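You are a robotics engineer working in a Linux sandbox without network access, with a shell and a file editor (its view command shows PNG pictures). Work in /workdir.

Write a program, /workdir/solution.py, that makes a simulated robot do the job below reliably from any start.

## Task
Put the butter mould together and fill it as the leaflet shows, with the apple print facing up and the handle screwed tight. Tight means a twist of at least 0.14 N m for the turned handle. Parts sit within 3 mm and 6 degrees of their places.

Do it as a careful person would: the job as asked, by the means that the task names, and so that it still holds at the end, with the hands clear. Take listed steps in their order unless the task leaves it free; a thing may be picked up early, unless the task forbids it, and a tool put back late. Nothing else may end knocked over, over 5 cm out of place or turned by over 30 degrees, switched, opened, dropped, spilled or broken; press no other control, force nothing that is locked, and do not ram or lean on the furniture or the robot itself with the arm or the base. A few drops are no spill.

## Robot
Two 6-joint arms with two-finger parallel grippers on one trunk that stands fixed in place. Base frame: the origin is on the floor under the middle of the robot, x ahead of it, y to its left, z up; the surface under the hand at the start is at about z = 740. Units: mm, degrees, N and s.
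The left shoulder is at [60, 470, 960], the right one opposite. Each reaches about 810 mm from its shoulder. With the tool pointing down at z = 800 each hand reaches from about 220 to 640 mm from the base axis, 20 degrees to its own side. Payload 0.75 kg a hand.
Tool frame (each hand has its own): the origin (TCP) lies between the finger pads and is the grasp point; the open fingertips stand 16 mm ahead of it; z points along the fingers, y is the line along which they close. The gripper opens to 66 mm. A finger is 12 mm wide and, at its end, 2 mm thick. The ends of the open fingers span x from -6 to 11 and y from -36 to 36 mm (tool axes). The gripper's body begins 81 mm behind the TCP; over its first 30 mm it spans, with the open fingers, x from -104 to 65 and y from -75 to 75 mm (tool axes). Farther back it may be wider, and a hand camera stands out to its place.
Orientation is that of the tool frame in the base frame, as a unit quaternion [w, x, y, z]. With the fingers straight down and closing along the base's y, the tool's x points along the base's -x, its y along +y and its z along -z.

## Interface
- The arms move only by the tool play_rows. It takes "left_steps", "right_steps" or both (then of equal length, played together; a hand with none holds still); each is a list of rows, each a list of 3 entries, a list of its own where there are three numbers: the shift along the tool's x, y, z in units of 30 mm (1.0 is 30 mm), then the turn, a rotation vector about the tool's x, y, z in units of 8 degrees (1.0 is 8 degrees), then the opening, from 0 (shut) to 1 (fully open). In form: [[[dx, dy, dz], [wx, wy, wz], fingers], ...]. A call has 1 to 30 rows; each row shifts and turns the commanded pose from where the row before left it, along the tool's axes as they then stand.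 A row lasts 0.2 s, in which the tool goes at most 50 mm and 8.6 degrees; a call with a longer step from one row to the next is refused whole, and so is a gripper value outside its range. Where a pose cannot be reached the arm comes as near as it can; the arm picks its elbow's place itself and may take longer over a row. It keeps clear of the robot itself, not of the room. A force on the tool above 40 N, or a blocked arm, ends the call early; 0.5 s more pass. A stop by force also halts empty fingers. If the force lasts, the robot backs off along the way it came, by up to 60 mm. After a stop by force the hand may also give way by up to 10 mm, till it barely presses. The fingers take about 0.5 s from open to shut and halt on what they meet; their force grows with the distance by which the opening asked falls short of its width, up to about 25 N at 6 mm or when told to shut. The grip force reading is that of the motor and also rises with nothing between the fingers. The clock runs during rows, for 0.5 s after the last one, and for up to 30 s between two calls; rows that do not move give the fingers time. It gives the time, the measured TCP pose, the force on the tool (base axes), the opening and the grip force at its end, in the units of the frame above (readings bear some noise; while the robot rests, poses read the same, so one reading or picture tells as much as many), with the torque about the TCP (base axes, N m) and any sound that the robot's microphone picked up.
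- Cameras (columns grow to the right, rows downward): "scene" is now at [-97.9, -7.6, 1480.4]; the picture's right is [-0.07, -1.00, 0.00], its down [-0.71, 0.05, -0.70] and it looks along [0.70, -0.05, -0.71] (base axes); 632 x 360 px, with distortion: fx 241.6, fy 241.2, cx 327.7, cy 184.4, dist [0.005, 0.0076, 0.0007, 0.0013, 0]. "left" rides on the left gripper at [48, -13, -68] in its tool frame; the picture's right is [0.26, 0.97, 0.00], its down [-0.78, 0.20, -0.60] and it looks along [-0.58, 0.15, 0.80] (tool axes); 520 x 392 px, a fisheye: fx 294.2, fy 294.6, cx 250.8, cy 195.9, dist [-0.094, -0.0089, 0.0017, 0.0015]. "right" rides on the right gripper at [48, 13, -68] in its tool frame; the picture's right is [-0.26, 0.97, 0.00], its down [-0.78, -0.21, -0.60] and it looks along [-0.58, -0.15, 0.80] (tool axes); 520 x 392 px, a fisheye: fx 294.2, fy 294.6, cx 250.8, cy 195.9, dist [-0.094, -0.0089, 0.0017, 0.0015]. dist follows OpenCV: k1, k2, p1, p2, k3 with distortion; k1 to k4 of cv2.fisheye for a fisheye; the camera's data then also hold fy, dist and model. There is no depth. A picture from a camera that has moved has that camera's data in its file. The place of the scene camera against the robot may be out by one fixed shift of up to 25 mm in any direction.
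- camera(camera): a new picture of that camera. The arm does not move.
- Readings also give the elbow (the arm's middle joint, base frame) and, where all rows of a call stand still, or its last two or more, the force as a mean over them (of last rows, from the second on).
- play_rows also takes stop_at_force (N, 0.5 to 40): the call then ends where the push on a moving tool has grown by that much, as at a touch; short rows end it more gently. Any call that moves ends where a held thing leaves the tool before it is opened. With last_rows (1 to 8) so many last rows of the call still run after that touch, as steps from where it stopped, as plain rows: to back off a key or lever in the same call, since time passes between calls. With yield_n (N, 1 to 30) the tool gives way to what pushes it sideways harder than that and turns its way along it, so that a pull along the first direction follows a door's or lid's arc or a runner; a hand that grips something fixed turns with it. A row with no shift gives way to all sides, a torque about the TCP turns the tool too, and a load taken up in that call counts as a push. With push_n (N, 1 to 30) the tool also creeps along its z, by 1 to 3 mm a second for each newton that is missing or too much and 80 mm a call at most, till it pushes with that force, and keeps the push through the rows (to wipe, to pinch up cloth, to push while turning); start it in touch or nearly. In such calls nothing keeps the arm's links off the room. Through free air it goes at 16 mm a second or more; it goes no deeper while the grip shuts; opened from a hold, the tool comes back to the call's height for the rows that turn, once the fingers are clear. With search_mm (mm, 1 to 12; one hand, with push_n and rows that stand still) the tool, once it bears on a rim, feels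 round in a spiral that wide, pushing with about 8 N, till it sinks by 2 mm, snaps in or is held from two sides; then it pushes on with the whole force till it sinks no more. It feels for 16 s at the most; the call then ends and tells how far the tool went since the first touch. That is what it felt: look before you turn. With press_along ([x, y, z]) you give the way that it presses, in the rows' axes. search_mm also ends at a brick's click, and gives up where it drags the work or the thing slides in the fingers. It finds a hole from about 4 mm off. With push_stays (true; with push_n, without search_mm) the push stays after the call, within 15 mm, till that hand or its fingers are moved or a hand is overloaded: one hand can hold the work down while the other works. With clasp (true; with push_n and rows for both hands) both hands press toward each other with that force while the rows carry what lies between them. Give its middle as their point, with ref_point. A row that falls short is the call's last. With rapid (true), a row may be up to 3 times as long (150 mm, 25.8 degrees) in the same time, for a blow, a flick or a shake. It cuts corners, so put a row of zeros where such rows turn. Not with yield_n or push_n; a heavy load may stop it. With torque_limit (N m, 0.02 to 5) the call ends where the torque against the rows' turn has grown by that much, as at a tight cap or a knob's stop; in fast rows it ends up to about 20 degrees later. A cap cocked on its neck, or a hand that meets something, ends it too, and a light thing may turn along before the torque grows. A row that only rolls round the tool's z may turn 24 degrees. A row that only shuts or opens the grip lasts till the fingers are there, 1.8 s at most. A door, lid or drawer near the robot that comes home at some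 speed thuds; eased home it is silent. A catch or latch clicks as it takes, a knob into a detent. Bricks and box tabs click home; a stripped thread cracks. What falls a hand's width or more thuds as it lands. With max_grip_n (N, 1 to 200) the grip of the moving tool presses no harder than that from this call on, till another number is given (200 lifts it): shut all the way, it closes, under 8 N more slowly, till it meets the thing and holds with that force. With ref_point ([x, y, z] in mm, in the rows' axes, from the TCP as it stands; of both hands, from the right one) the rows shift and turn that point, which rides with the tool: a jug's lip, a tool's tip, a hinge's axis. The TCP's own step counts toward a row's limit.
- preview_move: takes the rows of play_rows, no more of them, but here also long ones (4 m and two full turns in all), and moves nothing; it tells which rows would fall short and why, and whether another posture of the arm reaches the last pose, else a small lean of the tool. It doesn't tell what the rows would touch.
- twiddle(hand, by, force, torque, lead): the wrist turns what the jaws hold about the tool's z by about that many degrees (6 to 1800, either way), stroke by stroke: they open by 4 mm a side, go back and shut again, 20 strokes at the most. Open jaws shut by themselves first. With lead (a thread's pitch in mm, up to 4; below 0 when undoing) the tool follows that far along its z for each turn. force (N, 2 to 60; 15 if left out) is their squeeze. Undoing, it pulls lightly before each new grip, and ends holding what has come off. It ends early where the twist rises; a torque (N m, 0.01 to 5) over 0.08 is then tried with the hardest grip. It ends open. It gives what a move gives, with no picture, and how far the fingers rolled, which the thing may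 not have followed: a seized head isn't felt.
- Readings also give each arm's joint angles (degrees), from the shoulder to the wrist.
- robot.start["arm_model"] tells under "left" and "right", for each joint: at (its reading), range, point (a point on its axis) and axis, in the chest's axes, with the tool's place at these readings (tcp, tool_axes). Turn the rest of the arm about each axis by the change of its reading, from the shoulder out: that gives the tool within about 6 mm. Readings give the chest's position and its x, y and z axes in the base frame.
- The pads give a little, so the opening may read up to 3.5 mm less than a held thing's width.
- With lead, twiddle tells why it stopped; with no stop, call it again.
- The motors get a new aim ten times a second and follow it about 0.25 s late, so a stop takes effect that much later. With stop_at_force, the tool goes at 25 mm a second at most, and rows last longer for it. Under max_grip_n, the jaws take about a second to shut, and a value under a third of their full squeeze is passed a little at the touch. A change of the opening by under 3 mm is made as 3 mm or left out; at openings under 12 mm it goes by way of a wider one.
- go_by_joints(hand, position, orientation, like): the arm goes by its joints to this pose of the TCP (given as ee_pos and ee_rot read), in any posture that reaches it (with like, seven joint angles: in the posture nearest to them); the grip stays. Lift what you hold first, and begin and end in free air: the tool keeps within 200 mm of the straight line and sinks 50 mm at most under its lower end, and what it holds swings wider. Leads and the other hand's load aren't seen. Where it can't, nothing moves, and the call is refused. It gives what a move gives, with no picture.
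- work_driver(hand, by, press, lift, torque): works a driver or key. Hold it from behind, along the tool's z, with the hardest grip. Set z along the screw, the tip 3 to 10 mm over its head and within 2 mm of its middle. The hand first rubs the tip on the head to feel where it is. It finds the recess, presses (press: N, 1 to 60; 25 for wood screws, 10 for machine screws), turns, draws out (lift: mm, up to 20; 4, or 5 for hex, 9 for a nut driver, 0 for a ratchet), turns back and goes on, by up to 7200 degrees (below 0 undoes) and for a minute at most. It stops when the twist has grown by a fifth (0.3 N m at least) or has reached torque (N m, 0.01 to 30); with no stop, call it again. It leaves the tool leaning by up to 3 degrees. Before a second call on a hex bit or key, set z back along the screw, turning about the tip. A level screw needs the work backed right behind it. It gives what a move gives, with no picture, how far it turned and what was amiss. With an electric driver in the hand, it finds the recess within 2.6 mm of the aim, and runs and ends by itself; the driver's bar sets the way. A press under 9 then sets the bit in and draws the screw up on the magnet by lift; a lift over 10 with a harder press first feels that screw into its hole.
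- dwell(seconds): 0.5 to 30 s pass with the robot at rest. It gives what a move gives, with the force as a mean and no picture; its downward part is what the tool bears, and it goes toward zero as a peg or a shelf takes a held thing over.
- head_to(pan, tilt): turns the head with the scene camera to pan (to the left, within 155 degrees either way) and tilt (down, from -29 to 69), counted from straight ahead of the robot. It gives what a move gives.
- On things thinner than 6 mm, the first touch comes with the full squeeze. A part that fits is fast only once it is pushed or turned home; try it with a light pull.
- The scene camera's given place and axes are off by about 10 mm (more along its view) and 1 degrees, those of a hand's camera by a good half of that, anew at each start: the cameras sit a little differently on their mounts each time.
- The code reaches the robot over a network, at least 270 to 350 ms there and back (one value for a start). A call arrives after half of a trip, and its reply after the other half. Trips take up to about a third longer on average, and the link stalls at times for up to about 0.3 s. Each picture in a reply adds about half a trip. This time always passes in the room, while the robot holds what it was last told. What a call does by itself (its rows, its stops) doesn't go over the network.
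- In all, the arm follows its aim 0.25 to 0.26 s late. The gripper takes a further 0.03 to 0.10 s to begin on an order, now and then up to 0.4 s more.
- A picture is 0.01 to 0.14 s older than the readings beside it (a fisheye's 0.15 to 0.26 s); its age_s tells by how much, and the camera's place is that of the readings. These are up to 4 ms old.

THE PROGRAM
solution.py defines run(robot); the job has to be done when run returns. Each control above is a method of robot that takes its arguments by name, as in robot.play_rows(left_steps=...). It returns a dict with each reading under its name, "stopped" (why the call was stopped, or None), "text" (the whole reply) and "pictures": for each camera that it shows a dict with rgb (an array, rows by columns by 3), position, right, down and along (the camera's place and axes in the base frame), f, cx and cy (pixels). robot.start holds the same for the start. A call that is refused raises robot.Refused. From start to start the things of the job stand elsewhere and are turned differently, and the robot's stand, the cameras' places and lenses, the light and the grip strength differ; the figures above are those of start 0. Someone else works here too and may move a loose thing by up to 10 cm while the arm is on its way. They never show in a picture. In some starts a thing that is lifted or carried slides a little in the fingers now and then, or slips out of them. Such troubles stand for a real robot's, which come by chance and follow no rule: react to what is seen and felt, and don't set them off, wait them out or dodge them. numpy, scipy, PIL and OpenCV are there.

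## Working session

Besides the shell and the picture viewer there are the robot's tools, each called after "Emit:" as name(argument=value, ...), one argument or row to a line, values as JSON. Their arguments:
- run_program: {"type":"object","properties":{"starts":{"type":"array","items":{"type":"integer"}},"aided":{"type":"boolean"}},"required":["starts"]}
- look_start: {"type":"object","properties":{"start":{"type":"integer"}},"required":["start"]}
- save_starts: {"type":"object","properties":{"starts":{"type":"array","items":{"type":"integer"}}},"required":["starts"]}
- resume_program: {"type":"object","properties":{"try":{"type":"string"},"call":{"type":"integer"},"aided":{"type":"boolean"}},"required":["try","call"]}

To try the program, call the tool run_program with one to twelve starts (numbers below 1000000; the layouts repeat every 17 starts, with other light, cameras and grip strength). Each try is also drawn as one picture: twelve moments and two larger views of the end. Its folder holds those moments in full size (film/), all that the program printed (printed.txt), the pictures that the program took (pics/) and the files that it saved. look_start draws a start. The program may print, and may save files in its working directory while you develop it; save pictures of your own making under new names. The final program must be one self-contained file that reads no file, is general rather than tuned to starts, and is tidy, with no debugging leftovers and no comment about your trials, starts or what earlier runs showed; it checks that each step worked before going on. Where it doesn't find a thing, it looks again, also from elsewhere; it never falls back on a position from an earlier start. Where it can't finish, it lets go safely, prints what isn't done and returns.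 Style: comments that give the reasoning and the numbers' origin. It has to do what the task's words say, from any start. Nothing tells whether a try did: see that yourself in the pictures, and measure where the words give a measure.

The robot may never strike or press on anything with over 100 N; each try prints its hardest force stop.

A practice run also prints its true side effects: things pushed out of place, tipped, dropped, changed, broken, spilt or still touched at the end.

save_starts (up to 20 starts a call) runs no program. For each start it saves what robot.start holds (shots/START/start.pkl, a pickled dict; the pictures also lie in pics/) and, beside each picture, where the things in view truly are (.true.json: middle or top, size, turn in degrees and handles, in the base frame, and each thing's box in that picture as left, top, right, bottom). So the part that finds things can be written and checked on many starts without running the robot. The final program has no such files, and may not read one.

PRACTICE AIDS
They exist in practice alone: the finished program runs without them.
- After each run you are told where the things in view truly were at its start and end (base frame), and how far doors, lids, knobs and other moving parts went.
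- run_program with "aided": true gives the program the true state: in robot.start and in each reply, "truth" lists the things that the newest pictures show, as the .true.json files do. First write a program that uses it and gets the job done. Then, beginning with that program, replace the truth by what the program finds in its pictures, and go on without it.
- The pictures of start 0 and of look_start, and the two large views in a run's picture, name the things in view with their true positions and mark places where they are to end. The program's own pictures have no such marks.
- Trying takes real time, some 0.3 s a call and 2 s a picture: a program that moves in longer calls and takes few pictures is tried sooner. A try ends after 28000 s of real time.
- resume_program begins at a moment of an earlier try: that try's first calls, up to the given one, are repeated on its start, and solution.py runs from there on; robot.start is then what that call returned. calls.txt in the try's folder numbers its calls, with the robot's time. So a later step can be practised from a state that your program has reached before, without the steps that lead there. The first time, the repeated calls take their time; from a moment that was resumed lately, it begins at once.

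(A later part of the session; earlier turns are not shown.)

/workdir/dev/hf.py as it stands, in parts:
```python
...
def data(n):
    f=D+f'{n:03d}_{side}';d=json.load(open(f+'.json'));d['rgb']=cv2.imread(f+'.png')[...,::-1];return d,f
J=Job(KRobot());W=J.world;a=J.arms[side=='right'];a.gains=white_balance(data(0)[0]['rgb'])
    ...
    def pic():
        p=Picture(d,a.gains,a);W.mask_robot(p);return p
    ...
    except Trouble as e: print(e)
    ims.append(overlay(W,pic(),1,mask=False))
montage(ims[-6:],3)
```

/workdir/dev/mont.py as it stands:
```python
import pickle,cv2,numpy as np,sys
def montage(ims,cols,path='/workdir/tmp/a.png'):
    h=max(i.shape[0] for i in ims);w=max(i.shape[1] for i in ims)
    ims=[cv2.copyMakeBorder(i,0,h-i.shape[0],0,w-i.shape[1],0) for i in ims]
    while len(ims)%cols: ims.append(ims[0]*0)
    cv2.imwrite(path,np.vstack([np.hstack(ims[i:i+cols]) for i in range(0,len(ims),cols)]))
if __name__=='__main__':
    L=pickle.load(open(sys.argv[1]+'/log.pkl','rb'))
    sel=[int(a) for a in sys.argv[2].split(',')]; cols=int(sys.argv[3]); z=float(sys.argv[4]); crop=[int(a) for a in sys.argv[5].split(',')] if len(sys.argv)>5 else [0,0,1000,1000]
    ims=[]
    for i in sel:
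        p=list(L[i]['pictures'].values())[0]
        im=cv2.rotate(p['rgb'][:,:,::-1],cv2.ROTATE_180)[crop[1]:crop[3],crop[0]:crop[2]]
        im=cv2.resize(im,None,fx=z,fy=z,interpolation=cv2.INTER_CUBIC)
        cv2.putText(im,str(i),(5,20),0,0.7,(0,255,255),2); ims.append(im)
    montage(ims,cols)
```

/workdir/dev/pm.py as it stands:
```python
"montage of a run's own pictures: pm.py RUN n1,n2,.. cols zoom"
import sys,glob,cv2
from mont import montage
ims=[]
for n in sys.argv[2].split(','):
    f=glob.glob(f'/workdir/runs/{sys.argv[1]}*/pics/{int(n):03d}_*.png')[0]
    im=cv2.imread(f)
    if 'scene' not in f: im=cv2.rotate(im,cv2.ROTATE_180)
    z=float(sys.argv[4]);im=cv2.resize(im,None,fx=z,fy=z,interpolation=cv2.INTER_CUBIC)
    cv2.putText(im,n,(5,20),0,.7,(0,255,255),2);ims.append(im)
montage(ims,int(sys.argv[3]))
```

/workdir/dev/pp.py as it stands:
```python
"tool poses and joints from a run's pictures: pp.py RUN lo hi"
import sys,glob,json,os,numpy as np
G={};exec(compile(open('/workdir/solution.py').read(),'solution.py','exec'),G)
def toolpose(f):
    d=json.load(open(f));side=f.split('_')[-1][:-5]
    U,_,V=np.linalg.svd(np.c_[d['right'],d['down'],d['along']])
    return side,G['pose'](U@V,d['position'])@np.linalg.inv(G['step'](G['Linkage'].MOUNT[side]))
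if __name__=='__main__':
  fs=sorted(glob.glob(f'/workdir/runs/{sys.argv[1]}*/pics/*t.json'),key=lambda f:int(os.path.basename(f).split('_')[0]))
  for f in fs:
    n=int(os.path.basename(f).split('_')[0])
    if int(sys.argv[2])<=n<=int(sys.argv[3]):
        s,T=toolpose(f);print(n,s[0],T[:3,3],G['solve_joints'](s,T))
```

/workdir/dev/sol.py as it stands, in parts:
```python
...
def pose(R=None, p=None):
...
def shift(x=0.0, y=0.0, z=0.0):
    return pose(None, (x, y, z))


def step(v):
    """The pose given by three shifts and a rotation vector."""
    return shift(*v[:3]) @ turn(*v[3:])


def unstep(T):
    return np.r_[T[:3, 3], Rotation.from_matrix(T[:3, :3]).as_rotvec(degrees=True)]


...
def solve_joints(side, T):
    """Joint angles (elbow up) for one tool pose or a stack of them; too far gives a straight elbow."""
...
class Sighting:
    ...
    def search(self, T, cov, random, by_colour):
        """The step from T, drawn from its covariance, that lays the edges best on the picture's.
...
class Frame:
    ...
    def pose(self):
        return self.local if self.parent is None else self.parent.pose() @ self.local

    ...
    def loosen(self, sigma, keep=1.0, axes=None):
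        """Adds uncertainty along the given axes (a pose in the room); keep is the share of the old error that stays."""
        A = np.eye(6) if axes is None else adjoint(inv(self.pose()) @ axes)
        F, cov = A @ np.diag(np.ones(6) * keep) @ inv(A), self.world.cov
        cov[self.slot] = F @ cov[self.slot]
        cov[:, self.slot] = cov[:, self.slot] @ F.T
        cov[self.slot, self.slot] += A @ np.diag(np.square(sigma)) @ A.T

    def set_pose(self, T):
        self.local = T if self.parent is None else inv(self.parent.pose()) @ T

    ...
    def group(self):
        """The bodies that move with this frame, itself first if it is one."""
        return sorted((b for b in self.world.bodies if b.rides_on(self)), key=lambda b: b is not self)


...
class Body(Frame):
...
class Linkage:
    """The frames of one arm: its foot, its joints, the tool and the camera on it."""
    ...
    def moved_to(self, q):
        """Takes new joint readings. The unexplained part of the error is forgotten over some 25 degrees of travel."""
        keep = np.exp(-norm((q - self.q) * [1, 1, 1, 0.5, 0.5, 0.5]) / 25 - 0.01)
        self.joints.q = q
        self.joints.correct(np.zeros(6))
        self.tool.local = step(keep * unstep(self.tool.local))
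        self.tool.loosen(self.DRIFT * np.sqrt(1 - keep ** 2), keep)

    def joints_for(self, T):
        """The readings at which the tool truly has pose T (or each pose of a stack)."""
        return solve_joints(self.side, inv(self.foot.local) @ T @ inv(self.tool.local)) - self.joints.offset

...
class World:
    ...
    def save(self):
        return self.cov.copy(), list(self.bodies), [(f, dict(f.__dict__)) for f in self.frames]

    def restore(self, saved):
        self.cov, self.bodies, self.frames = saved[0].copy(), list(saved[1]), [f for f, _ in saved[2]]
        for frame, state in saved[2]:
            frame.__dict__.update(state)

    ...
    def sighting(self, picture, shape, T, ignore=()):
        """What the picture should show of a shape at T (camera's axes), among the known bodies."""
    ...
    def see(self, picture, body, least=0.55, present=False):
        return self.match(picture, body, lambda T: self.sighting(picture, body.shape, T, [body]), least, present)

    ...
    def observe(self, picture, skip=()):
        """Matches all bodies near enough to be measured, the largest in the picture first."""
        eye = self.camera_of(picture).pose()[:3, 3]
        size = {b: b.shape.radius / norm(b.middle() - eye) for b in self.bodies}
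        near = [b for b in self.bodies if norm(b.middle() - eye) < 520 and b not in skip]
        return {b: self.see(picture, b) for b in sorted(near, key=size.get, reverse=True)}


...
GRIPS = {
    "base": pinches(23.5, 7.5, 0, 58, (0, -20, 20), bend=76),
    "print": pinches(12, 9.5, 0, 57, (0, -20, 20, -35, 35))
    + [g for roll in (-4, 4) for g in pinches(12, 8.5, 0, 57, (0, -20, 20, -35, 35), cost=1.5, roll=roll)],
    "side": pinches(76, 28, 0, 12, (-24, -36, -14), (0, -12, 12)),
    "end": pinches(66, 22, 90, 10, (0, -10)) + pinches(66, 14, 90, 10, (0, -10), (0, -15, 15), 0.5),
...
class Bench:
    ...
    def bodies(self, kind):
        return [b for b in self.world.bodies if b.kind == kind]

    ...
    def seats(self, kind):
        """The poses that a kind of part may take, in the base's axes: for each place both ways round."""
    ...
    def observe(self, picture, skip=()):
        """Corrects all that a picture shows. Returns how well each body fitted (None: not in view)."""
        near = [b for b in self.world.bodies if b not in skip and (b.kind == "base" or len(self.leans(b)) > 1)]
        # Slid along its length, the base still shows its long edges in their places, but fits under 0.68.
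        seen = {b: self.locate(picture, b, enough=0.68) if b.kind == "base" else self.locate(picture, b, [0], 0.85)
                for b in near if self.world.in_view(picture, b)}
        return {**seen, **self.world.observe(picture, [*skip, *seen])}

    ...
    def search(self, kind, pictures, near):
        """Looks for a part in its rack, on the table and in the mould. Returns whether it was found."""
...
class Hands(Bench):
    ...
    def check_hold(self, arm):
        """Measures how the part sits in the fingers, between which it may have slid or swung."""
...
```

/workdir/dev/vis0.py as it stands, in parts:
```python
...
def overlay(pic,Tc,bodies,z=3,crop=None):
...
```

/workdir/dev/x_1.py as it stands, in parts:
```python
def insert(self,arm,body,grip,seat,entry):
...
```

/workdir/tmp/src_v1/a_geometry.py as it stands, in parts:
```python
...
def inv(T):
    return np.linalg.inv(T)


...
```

View /workdir/tmp/a.png

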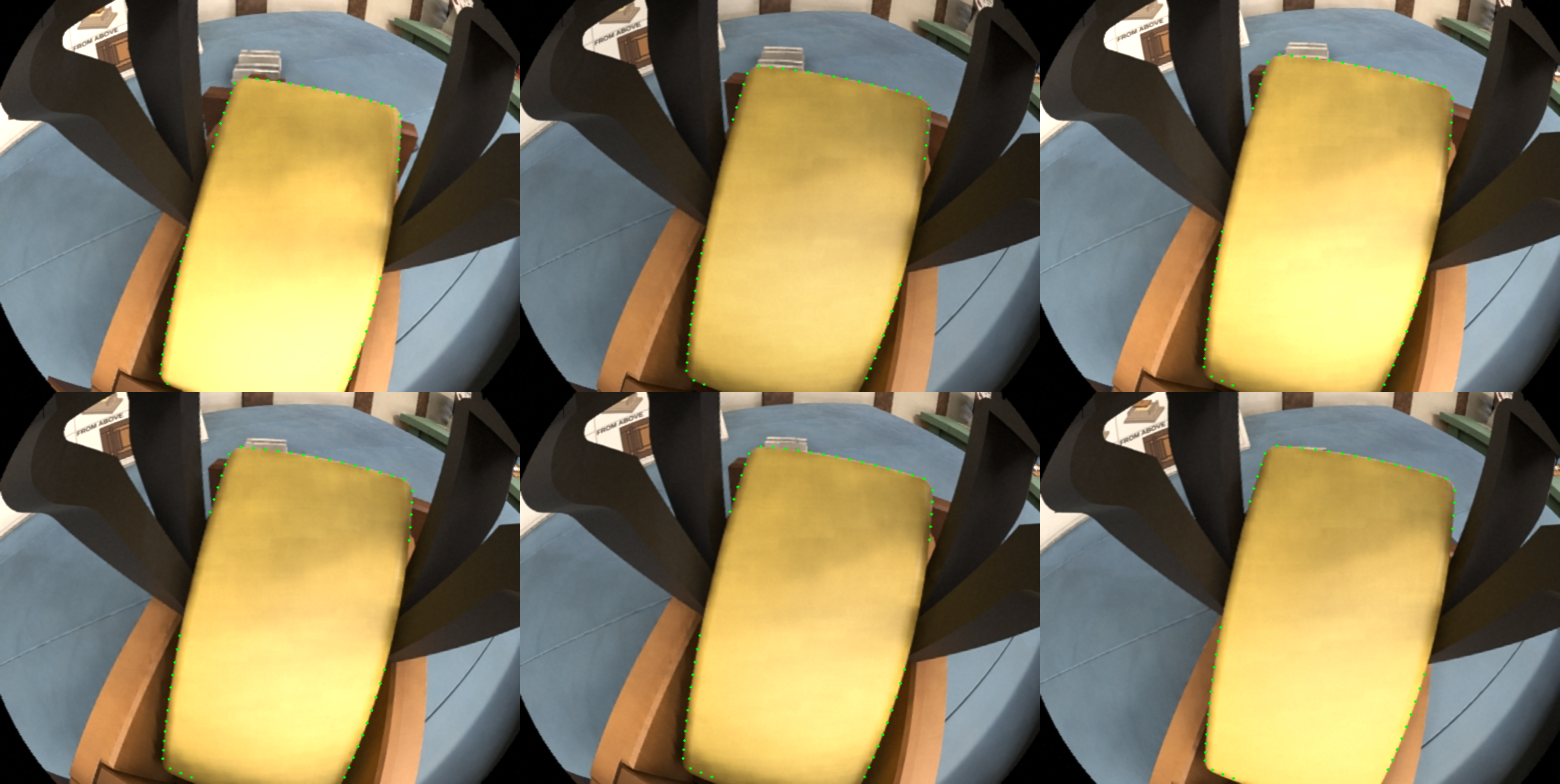

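```bash
cd /workdir; cat > dev/bs.py <<'EOF'
import glob,re,numpy as np
np.set_printoptions(suppress=True,precision=1,linewidth=160)
def vec(l): return np.array(re.findall(r'\[([-\d\. e]+)\]',l.split(']',1)[1])[0].split(),float)
rows=[]
for f in sorted(glob.glob('/workdir/runs/0[4-9]*/notes.txt')):
    L=open(f).read().split('\n')
    ii=[i for i,l in enumerate(L) if 'plan butter' in l]
    if not ii: continue
    S=L[ii[-1]:];e=[i for i,l in enumerate(S) if 'seated butter' in l]
    if not e: continue
    S=S[:e[0]+1]
    k=[i for i,l in enumerate(S) if re.search(r'\] (\S+ )?end \[',l)]
    if not k: continue
    k=k[0]
    down=[l for l in S[:k] if ' down ' in l][-1]
    holds=[vec(l) for l in S[:k] if ' hold ' in l]
    mould=[l for l in S[:k] if ' mould ' in l]
    rows.append((vec(S[k])-vec(down))[:3].tolist()+[holds[-1][4]-holds[-2][4]])
    r=rows[-1]
    if abs(r[0])>1.5 or abs(r[3])>2 or any('AGAIN' in l for l in S): print(f.split('/')[-2],np.array(r),sum('AGAIN' in l for l in S),S[0][-60:],mould[-2][-80:])
rows=np.array(rows);print(len(rows),rows.mean(0),rows.std(0))
EOF
python dev/bs.py; grep -c "AGAIN butter" runs/0*/notes.txt | grep -v ":0"; grep -A40 "plan butter" runs/055_start204/notes.txt | tail -42 | cut -c1-170
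```

```text
047_start147 [ 1.6 -0.8 -2.7 -0.3] 0 [429] plan butter 0.01 right [3.5 0.0 42.0 0.0 180.0 0.0] 0  ('side', 0.95), ('side', 0.86), ('end', 0.79), ('clamp', 0.9), ('clamp', 0.98)]
59 [-0.  -0.  -0.9 -0.1] [0.5 0.7 1.9 0.2]
runs/030_start22/notes.txt:1
runs/033_start25/notes.txt:1
runs/034_start26/notes.txt:1
runs/034_start27/notes.txt:1
runs/036_start43/notes.txt:1
[325] plan butter 0.0 right [-3.5 0.0 42.0 -180.0 0.0 0.0] 0
[327] confirm butter 0.97 [0.1 2.0 1.1 0.1 0.1 0.0]
[329] confirm butter 0.99 [-0.1 0.0 -0.1 -0.0 0.0 0.0]
[330] at grip [-0.5 -0.4 -0.9 0.1 -0.1 -0.4]
[331] gripped 52.5 5.8
[333] hold 0.9 [0.8 0.2 -0.9 0.5 0.7 0.2]
[336] hold 0.89 [1.1 0.2 -0.9 0.5 0.0 0.1]
[336] mould [('base', 0.97), ('side', 0.94), ('end', 0.0)]
[336] wait [-1.7 0.2 80.4 0.3 -0.8 -0.1]
[339] hold 0.86 [1.1 0.2 -0.8 0.4 0.0 0.1]
[339] mould [('base', 0.93), ('side', 0.94), ('end', 0.59), ('print', 1.0), ('clamp', 0.0)]
[339] hover [0.4 -0.7 64.0 0.3 0.3 0.0]
[344] hold 0.89 [1.1 0.1 -0.8 0.4 0.0 0.1]
[344] mould [('base', 0.98), ('side', 0.92), ('end', 0.55), ('print', 0.99), ('clamp', 0.0), ('clamp', 0.99)]
[344] hover [0.0 0.4 57.5 0.3 -0.0 0.0]
[345] down 50 [0.0 -0.1 52.6 -0.2 -0.2 0.2] [-2.2 -3.6 -1.9]
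[346] down 38 [0.5 -0.6 40.9 -0.2 -0.2 0.1] [-0.6 0.3 -2.9]
[347] down 29.83 [-0.1 -0.9 33.0 -0.3 -0.2 0.2] [-1.4 -3.0 -3.0]
[348] hold 0.91 [1.1 0.1 -0.7 0.4 0.1 -0.0]
[348] mould [('base', 1.0), ('side', 0.89), ('side', 0.84), ('end', 0.61), ('clamp', 0.82), ('clamp', 0.96)]
[348] end [0.2 -1.4 32.7 -0.3 -0.0 0.1]
[350] hold 0.91 [1.0 0.1 -0.7 0.4 0.1 -0.0]
[350] mould [('base', 0.55), ('side', 0.85), ('side', 0.82), ('end', 0.65), ('clamp', 0.87), ('clamp', 0.96)]
[350] centred [0.3 0.1 31.3 -0.0 -0.0 -0.1]
[353] seated butter 0.96 [-0.4 0.4 -1.9 -0.9 -0.0 -0.1] [0, 0]
[353] plan press 0.02 left [-2.6 0.0 21.2 -179.8 0.0 7.9] 0
[357] confirm press 0.95 [-0.1 0.4 0.3 0.1 -0.0 -0.0]
[360] confirm press 0.91 [0.0 -0.0 0.1 -0.0 -0.0 -0.0]
[361] at grip [-1.2 -0.6 0.0 0.2 -0.4 0.1]
[362] gripped 55.8 32.6
[365] hold 0.87 [-1.3 -0.0 1.0 0.1 -0.5 0.1]
[368] hold 0.91 [-2.4 -0.1 -8.6 -0.0 1.9 0.0]
[368] mould [('base', 1.0), ('side', 0.79), ('side', 0.99), ('end', 0.0), ('clamp', 0.96)]
[368] wait [-0.0 -1.8 31.1 -0.6 3.1 0.8]
[371] hold 0.91 [-2.4 -0.1 -8.5 -0.1 1.9 -0.0]
[371] mould [('base', 1.0), ('side', 0.7), ('side', 0.97), ('end', 0.0), ('clamp', 0.9), ('clamp', 0.92)]
[371] hover [1.1 0.2 22.3 0.1 -0.1 0.0]
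[376] hold 0.93 [-2.5 -0.1 -8.4 -0.3 1.9 -0.1]
[376] mould [('base', 1.0), ('side', 0.82), ('side', 0.93), ('end', 0.0), ('clamp', 0.88), ('clamp', 0.96)]
[376] hover [0.3 0.3 17.0 0.3 -0.1 -0.1]
[377] down 6.5 [0.1 -0.3 11.4 0.1 0.1 -0.2] [-7.0 13.9 -2.2]
```

```bash
cd /workdir/dev; sed -n 50,90p ../src/g_plan.py; sed -i 's/^    ims.append(overlay/    print("      tool in part",unstep(inv(b.local)))\n    ims.append(overlay/' hf.py; python hf.py 059_start213 butter left 52.5 394,397,402; grep -h "plan butter" ../runs/0[45]*/notes.txt | grep -v inf | awk '{print $5,$6,$7,$8,$9,$10,$11}' | sort | uniq -c | sort -rn | head -30; ls ../runs/055_start204/pics | grep png | tr '\n' ' ' | cut -c1200-2200
```

```text
    return shift(z=5 * abs(np.sin(np.radians(lean)))) @ turn(y=-lean) @ DOWN @ shift(-3.5, 0, -16)


class Grip:
    """One way to pinch a part: the tool's pose in the part's axes before the fingers shut, and after.

    bend is the elbow's angle under which the part's weight begins to read as an overload; slack is the
    room between the open fingers and the part.
    """

    def __init__(self, before, after, width, cost, depth=14, skew=0, bend=0, slack=16):
        self.before, self.after, self.width, self.cost = before, after, width, cost
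        self.depth, self.skew, self.bend, self.slack = depth, skew, bend, slack

    def gape(self, body):
        """The opening with which to come down."""
        return self.width and min(self.width + self.slack + 0.8 * abs(self.skew) + 2.2 * abs(body.lean), 66.0)


def pinches(top, depth, azimuth, width, offsets=(0,), skews=(0,), cost=0.0,
            roll=0, bend=0, centre=(0, 0), stance=np.eye(4)):
    """Grips that go so deep under the top and close across the azimuth, for a part in the given stance.
    The offsets from the centre count away from the hand's camera; the first is the best.

    The pads stay flat on the part however the hand leans about the closing line, and leaning outward
    adds up to 120 mm of reach. A part may also be met askew or rolled: it turns as the fingers shut.
    """
    grips = []
    for offset, way, lean, skew in itertools.product(offsets, (azimuth, azimuth + 180), range(-30, 51, 5), skews):
        place = inv(stance) @ shift(*centre, top - depth) @ turn(z=way) @ shift(offset)
        G = shift(0.5 * depth * np.tan(np.radians(lean))) @ leaning(lean)
        price = cost + abs(offset - offsets[0]) / 30 + (lean / 35) ** 2 + abs(skew) / 25 + 0.5 * bool(skew)
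        grips.append(Grip(place @ turn(z=skew) @ turn(x=roll) @ G, place @ G, width, price, depth, skew, bend))
    return grips


def pinches_round(xs, top, depth, width, cost):
    """Grips from all sides, for pegs; without a width, the shut fingers are set on the places."""
    return [g for x in xs for azimuth in range(0, 180, 15)
            for g in pinches(top, depth, azimuth, width, cost=cost, centre=(x, 0))]

1.0
0.9738295325211116
394   hold 0.65 [4.2 0.6 -5.2 0.3 -31.2 1.5]
      tool in part [  4.8   0.6  47.2   2.1 178.8  -1. ]
397   hold 0.98 [3.4 0.1 -3.4 0.7 -34.4 0.4]
      tool in part [  4.6   0.1  45.3   0.3 175.6  -1.2]
402   hold 0.98 [3.4 0.1 -3.4 0.9 -34.4 0.4]
      tool in part [  4.6   0.1  45.2   0.3 175.6  -1.4]
     34 right [3.5 0.0 42.0 0.0 180.0 0.0]
      7 right [-3.5 0.0 42.0 -180.0 0.0 0.0]
      7 left [-2.9 0.0 42.7 -179.8 0.0 7.9]
      3 right [4.6 0.0 42.0 -0.0 -170.0 -0.0]
      3 right [4.1 0.0 42.1 -0.0 -175.0 -0.0]
      3 right [-12.1 0.0 43.7 0.0 140.0 0.0]
      2 right [-4.6 0.0 42.0 179.3 -0.0 15.7]
      2 right [-4.1 0.0 42.1 179.8 -0.0 7.9]
      2 left [-3.5 0.0 42.0 -180.0 0.0 0.0]
      1 left [2.9 0.0 42.7 0.0 175.0 0.0]
      1 left [1.1 0.0 43.9 0.0 160.0 0.0]
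t.png 334_right.png 339_right.png 341_right.png 346_right.png 349_right.png 352_right.png 355_right.png 360_right.png 363_right.png 367_right.png 370_right.png 374_right.png 377_right.png 379_right.png 381_right.png 385_right.png 389_right.png 392_right.png 397_right.png 401_right.png 403_right.png 407_right.png 411_left.png 414_left.png 419_left.png 422_left.png 426_left.png 431_left.png 434_left.png 437_left.png 441_right.png 447_right.png 452_right.png 455_right.png 461_right.png 463_right.png 465_right.png 470_right.png 472_right.png 478_right.png 481_right.png 484_right.png 490_right.png 493_right.png 496_right.png 499_right.png 502_right.png 505_right.png 507_right.png 509_right.png 517_right.png 520_right.png 522_right.png 529_right.png 532_right.png 536_right.png 543_right.png 546_right.png 548_right.png 565_right.png 567_right.png 569_right.png 571_right.png 
```

```bash
cd /workdir/dev; python - <<'EOF'
import cv2,glob
from mont import montage
ims=[]
for r,ns in(('055_start204',(389,392,397)),('059_start213',(397,400,402))):
    for n in ns:
        im=cv2.rotate(cv2.imread(glob.glob(f'/workdir/runs/{r}/pics/{n}_*.png')[0]),cv2.ROTATE_180);cv2.putText(im,f'{r} {n}',(5,20),0,.7,(0,255,255),2);ims.append(im)
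montage(ims,3)
EOF
```

```text
(no output)
```

View /workdir/tmp/a.png

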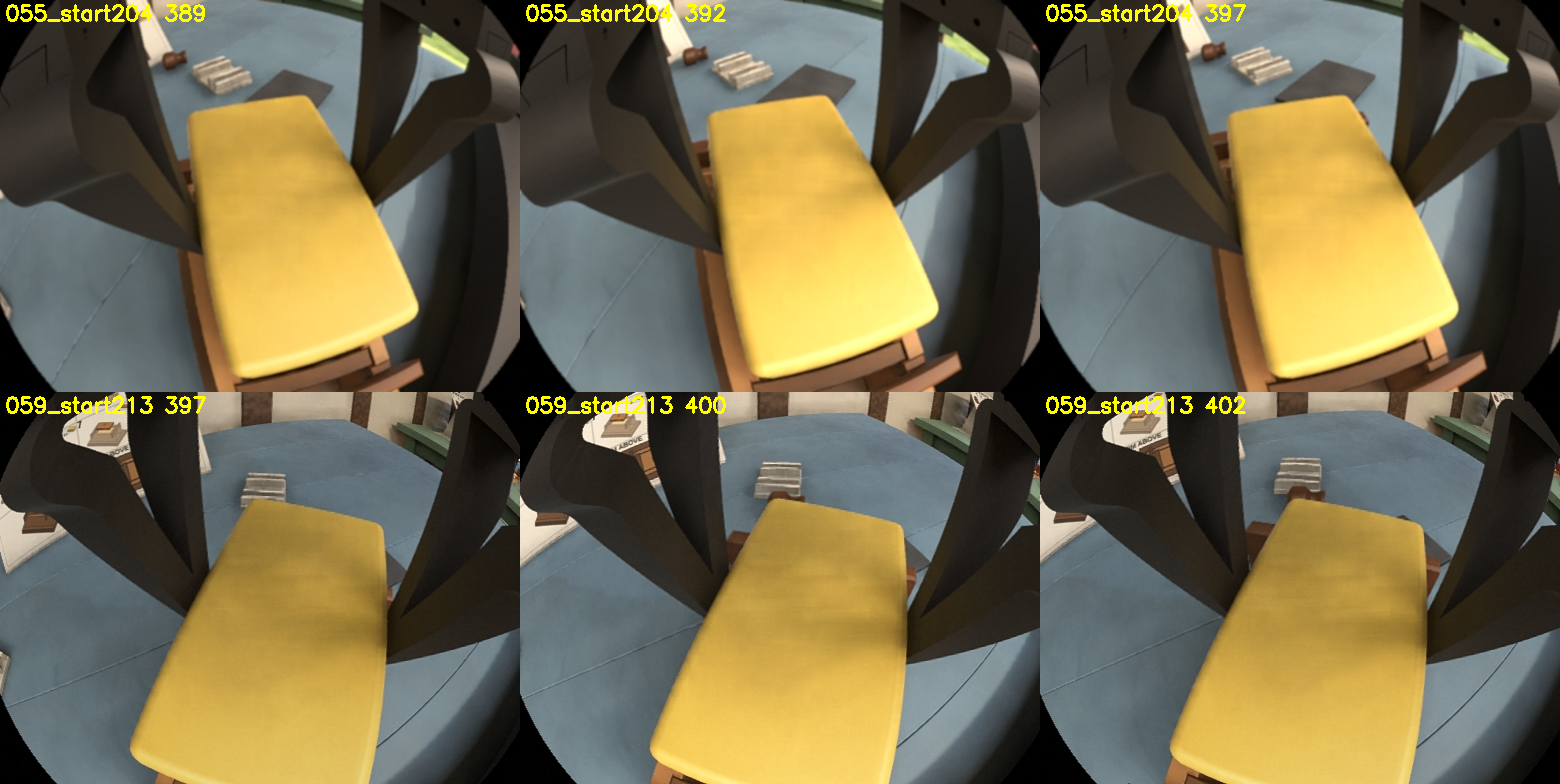

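```bash
cd /workdir/dev; cat > /tmp/x.py <<'EOF'
import sys
sys.argv=['', '059_start213','butter','left','52.5','394,397,400,402']
sys.path.insert(0,'/workdir/dev')
exec(open('/workdir/dev/hf.py').read())
level=b.local.copy();hover=b.pose().copy();Th=a.pose().copy()
B=hover@shift(z=-95)
base=Body(W,'base',None,B,[6,3,4,1,1,1.5])
for k,idx in(('print',[0]),('side',[0,2]),('end',[0,2]),('clamp',[0,2])):
    S=J.seats(k)
    for i in idx: Body(W,k,base,S[i],[.3,.3,.2,.2,.2,.2])
# visibility at offsets
saved=W.save()
for off in[(0,0,0),(0,50,0),(0,-50,0),(40,45,0),(60,0,0),(30,60,0)]:
    a.moved_to(a.joints_for(shift(z=20)@Th@shift(*off)));p=pic();C=inv(a.camera.pose())
    print(off,[(x.kind,len(s.points),round(s.in_view,2)) for x in base.group() for s in[W.sighting(p,x.shape,C@x.pose(),[x])]])
    W.restore(saved)
ims=[]
for n in(406,410,414,419,423):
    d,f=data(n);a.moved_to(solve_joints(side,toolpose(f+'.json')[1]))
    p=J.check_hold(a)
    print([(x.kind,W.see(p,x,present=True)) for x in sorted(base.group(),key=lambda x:x.kind!='side')])
    print(n,'hover butter against the seat',unstep(inv(base.pose()@shift(z=36))@hover))
    ims.append(overlay(W,p,1,mask=False))
montage(ims[::2],3)
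EOF
python /tmp/x.py
```

```text
1.0
0.9738295325211116
394   hold 0.65 [4.2 0.6 -5.2 0.3 -31.2 1.5]
      tool in part [  4.8   0.6  47.2   2.1 178.8  -1. ]
397   hold 0.98 [3.4 0.1 -3.4 0.7 -34.4 0.4]
      tool in part [  4.6   0.1  45.3   0.3 175.6  -1.2]
400   hold 1.0 [3.4 0.1 -3.4 0.9 -34.4 0.5]
      tool in part [  4.6   0.1  45.2   0.3 175.6  -1.4]
402   hold 0.98 [3.4 0.1 -3.4 0.9 -34.4 0.5]
      tool in part [  4.6   0.1  45.2   0.3 175.6  -1.5]
(0, 0, 0) [('base', 0, np.float64(0.0)), ('print', 0, np.float64(0.0)), ('side', 0, np.float64(0.0)), ('side', 4, np.float64(0.0)), ('end', 0, np.float64(0.0)), ('end', 0, np.float64(0.0)), ('clamp', 0, np.float64(0.0)), ('clamp', 1, np.float64(0.02))]
(0, 50, 0) [('base', 0, np.float64(0.0)), ('print', 23, np.float64(0.13)), ('side', 65, np.float64(0.29)), ('side', 0, np.float64(0.0)), ('end', 0, np.float64(0.0)), ('end', 0, np.float64(0.03)), ('clamp', 0, np.float64(0.0)), ('clamp', 1, np.float64(0.0))]
(0, -50, 0) [('base', 2, np.float64(0.0)), ('print', 0, np.float64(0.0)), ('side', 0, np.float64(0.0)), ('side', 140, np.float64(0.33)), ('end', 58, np.float64(0.33)), ('end', 0, np.float64(0.0)), ('clamp', 73, np.float64(0.32)), ('clamp', 4, np.float64(0.02))]
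(40, 45, 0) [('base', 0, np.float64(0.0)), ('print', 15, np.float64(0.04)), ('side', 86, np.float64(0.21)), ('side', 0, np.float64(0.0)), ('end', 47, np.float64(0.27)), ('end', 7, np.float64(0.04)), ('clamp', 42, np.float64(0.21)), ('clamp', 18, np.float64(0.12))]
(60, 0, 0) [('base', 0, np.float64(0.0)), ('print', 0, np.float64(0.0)), ('side', 0, np.float64(0.0)), ('side', 0, np.float64(0.0)), ('end', 0, np.float64(0.0)), ('end', 0, np.float64(0.0)), ('clamp', 30, np.float64(0.05)), ('clamp', 85, np.float64(0.15))]
(30, 60, 0) [('base', 0, np.float64(0.0)), ('print', 20, np.float64(0.23)), ('side', 84, np.float64(0.25)), ('side', 0, np.float64(0.0)), ('end', 69, np.float64(0.39)), ('end', 4, np.float64(0.0)), ('clamp', 1, np.float64(0.0)), ('clamp', 13, np.float64(0.07))]
   hold 0.96 [-5.9 -0.0 -5.0 0.9 -6.8 0.5]
[('side', None), ('side', np.float64(0.9448308073321791)), ('base', None), ('print', None), ('end', None), ('end', None), ('clamp', None), ('clamp', np.float64(0.9874100385710161))]
406 hover butter against the seat [ 1.7 -0.5 58.6  0.2  0.1 -0.1]
   hold 0.89 [-8.7 -0.1 -2.4 1.0 1.9 0.4]
[('side', np.float64(0.9006339540561997)), ('side', np.float64(0.9000523811255029)), ('base', None), ('print', None), ('end', None), ('end', None), ('clamp', None), ('clamp', np.float64(0.9510448751230074))]
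410 hover butter against the seat [-1.1 -1.2 60.8  0.8  0.3  1.4]
   hold 0.88 [-8.0 -0.1 0.7 1.0 2.7 0.0]
[('side', np.float64(1.0)), ('side', np.float64(0.8803560823674438)), ('base', None), ('print', None), ('end', None), ('end', None), ('clamp', None), ('clamp', np.float64(1.0))]
414 hover butter against the seat [10.7  1.  59.4  0.4 -0.1  1.8]
   hold 0.94 [-7.7 -0.1 0.8 1.0 1.9 -0.2]
[('side', np.float64(1.0)), ('side', np.float64(0.9369646153735912)), ('base', None), ('print', None), ('end', None), ('end', None), ('clamp', None), ('clamp', np.float64(1.0))]
419 hover butter against the seat [10.4  1.1 59.5  0.4 -0.1  1.8]
   hold 0.96 [-7.7 -0.1 0.9 1.0 2.1 -0.2]
[('side', np.float64(1.0)), ('side', np.float64(0.9060642494058886)), ('base', None), ('print', None), ('end', None), ('end', None), ('clamp', None), ('clamp', np.float64(1.0))]
423 hover butter against the seat [10.2  1.2 59.6  0.4 -0.   1.8]
```

View /workdir/tmp/a.png

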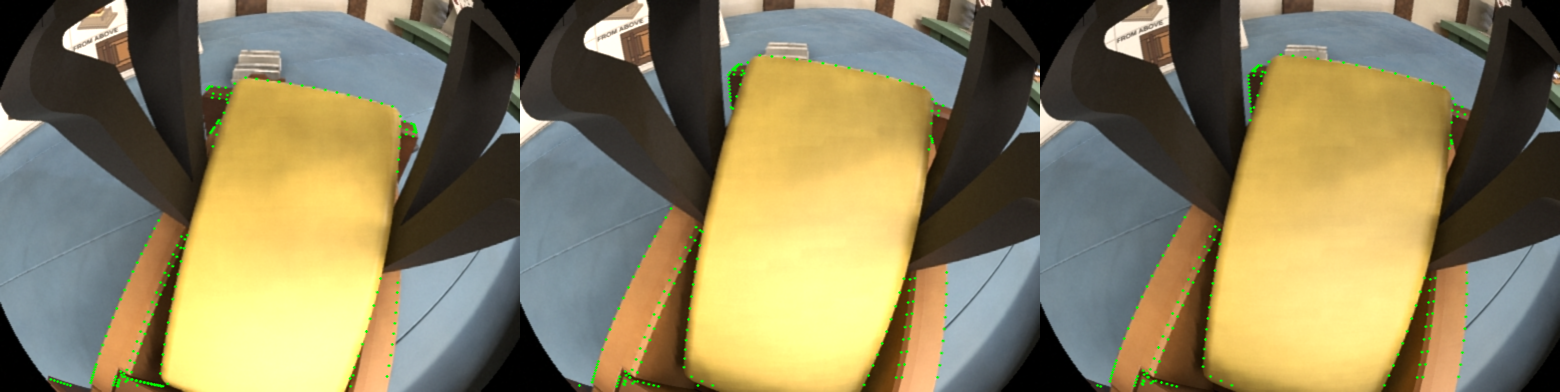

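```bash
cd /workdir/dev; cat >> /tmp/x.py <<'EOF'
true=base.pose().copy();ims=[]
W.bodies.remove(b)
saved=W.save()
for err in(0,-3,3):
  W.restore(saved);base.set_pose(true@shift(err));base.loosen([1.5,1.5,1,.3,.3,.5])
  for n in(384,387,389,394):
    d,f=data(n);a.width=66 if n<390 else 52.5;a.moved_to(solve_joints(side,toolpose(f+'.json')[1]));p=pic()
    was=inv(a.pose())@base.pose()
    seen=J.observe(p)
    print(err,n,[(x.kind,round(float(s),2)) for x,s in seen.items() if s is not None],unstep(inv(was)@inv(a.pose())@base.pose()))
    if err==0: ims.append(overlay(W,p,2,crop=(330,0,520,392),mask=False))
montage(ims,4)
EOF
python /tmp/x.py | tail -12; python pm.py 059_start213 356,358,362,366,368,371,373,378,381 3 0.8; cp ../tmp/a.png ../tmp/b.png; python /tmp/x.py >/dev/null
```

```text
0 384 [('base', 0.87), ('side', 0.78), ('clamp', 0.94)] [-6.5 -4.2 -1.8 -0.3 -0.2 -0.3]
0 387 [('base', 0.79), ('side', 0.83), ('clamp', 0.91)] [-0.2 -0.4  0.4 -0.2 -0.1 -0. ]
0 389 [('base', 0.79), ('side', 0.73), ('clamp', 0.93)] [-0.1 -0.  -0.1 -0.  -0.  -0. ]
0 394 [('base', 0.77), ('side', 0.82), ('clamp', 0.89)] [ 0.   0.2 -0.1 -0.  -0.   0. ]
-3 384 [('base', 0.88), ('side', 0.76), ('clamp', 0.95)] [-3.5 -4.2 -1.8 -0.3 -0.1 -0.3]
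-3 387 [('base', 0.79), ('side', 0.81), ('clamp', 0.92)] [-0.2 -0.5  0.4 -0.1 -0.1 -0. ]
-3 389 [('base', 0.79), ('side', 0.75), ('clamp', 0.93)] [-0.1  0.  -0.1 -0.  -0.  -0. ]
-3 394 [('base', 0.77), ('side', 0.87), ('clamp', 0.89)] [ 0.   0.2 -0.1 -0.  -0.   0. ]
3 384 [('base', 0.86), ('side', 0.76), ('clamp', 0.95)] [-9.4 -4.2 -1.9 -0.3 -0.2 -0.3]
3 387 [('base', 0.78), ('side', 0.83), ('clamp', 0.92)] [-0.1 -0.3  0.4 -0.1 -0.1 -0. ]
3 389 [('base', 0.79), ('side', 0.73), ('clamp', 0.93)] [-0.2 -0.1 -0.1 -0.  -0.  -0. ]
3 394 [('base', 0.78), ('side', 0.82), ('clamp', 0.89)] [-0.   0.1 -0.1 -0.  -0.   0. ]
```

View /workdir/tmp/a.png

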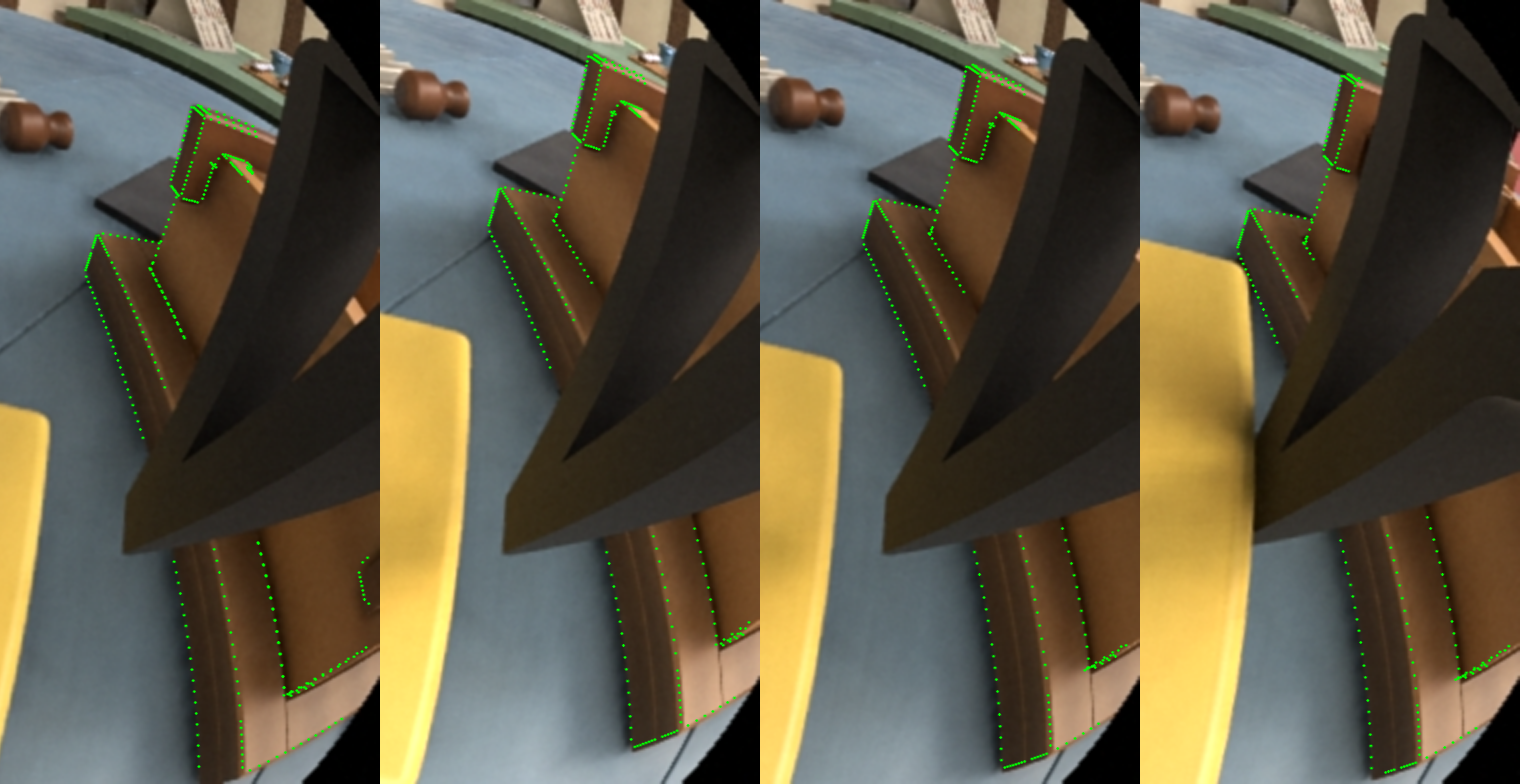

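```bash
cd /workdir/dev; cat > /tmp/y.py <<'EOF'
import sys
sys.argv=['', '059_start213','butter','left','52.5','394,397']
sys.path.insert(0,'/workdir/dev')
exec(open('/workdir/dev/hf.py').read())
print('mount',unstep(a.camera.local)-Linkage.MOUNT['left'])
hover=b.pose().copy()
base=Body(W,'base',None,hover@shift(z=-115),[6,3,4,1,1,1.5])
for k,idx in(('print',[0]),('side',[0,2]),('end',[0,2]),('clamp',[0,2])):
    S=J.seats(k)
    for i in idx: Body(W,k,base,S[i],[.3,.3,.2,.2,.2,.2])
saved=W.save();rng=np.random.default_rng(1)
cases=[(rng.normal(size=3)*4,rng.choice([0,0,5,10,20,40])) for _ in range(14)]
for off in[(0,0),(0,-50),(20,-50),(0,-70),(20,-70),(40,-70),(20,50),(20,70),(40,70),(70,0),(90,0)]:
    out=[]
    for dm,lean in cases:
        a.camera.local=shift(*dm)@step(Linkage.MOUNT['left']);b.local=inv(GRIPS['butter'][(lean+30)//5].after)
        a.moved_to(a.joints_for(hover@inv(b.local)@shift(*off)));p=pic();C=inv(a.camera.pose())
        out.append(sum(len(s.points) for x in base.group() if x.kind in('end','clamp') for s in[W.sighting(p,x.shape,C@x.pose(),[x])] if len(s.points)>=20))
        W.restore(saved)
    print(off,sorted(out))
EOF
python /tmp/y.py
```

```text
1.0
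0.9738295325211116
394   hold 0.65 [4.2 0.6 -5.2 0.3 -31.2 1.5]
      tool in part [  4.8   0.6  47.2   2.1 178.8  -1. ]
397   hold 0.98 [3.4 0.1 -3.4 0.7 -34.4 0.4]
      tool in part [  4.6   0.1  45.3   0.3 175.6  -1.2]
mount [-3.4  8.1  5.7  0.1  0.3  0.1]
(0, 0) [0, 0, 0, 0, 0, 0, 0, 0, 22, 37, 53, 69, 77, 80]
(0, -50) [0, 25, 39, 110, 136, 138, 143, 161, 162, 175, 187, 196, 199, 206]
(20, -50) [52, 107, 124, 132, 146, 147, 149, 167, 168, 170, 172, 175, 175, 177]
(0, -70) [24, 31, 48, 173, 174, 181, 193, 202, 212, 221, 221, 224, 235, 246]
(20, -70) [78, 135, 178, 191, 199, 205, 208, 210, 214, 216, 216, 223, 226, 232]
(40, -70) [111, 112, 124, 143, 155, 155, 156, 166, 169, 190, 195, 196, 199, 199]
(20, 50) [0, 0, 0, 0, 0, 20, 26, 26, 32, 35, 41, 63, 66, 94]
(20, 70) [0, 0, 0, 0, 23, 36, 42, 42, 46, 46, 59, 89, 91, 127]
(40, 70) [0, 74, 74, 102, 115, 118, 122, 131, 151, 161, 165, 186, 238, 265]
(70, 0) [110, 110, 133, 141, 142, 143, 149, 158, 160, 162, 167, 170, 174, 176]
(90, 0) [164, 176, 183, 186, 187, 192, 193, 194, 206, 213, 216, 231, 247, 257]
```

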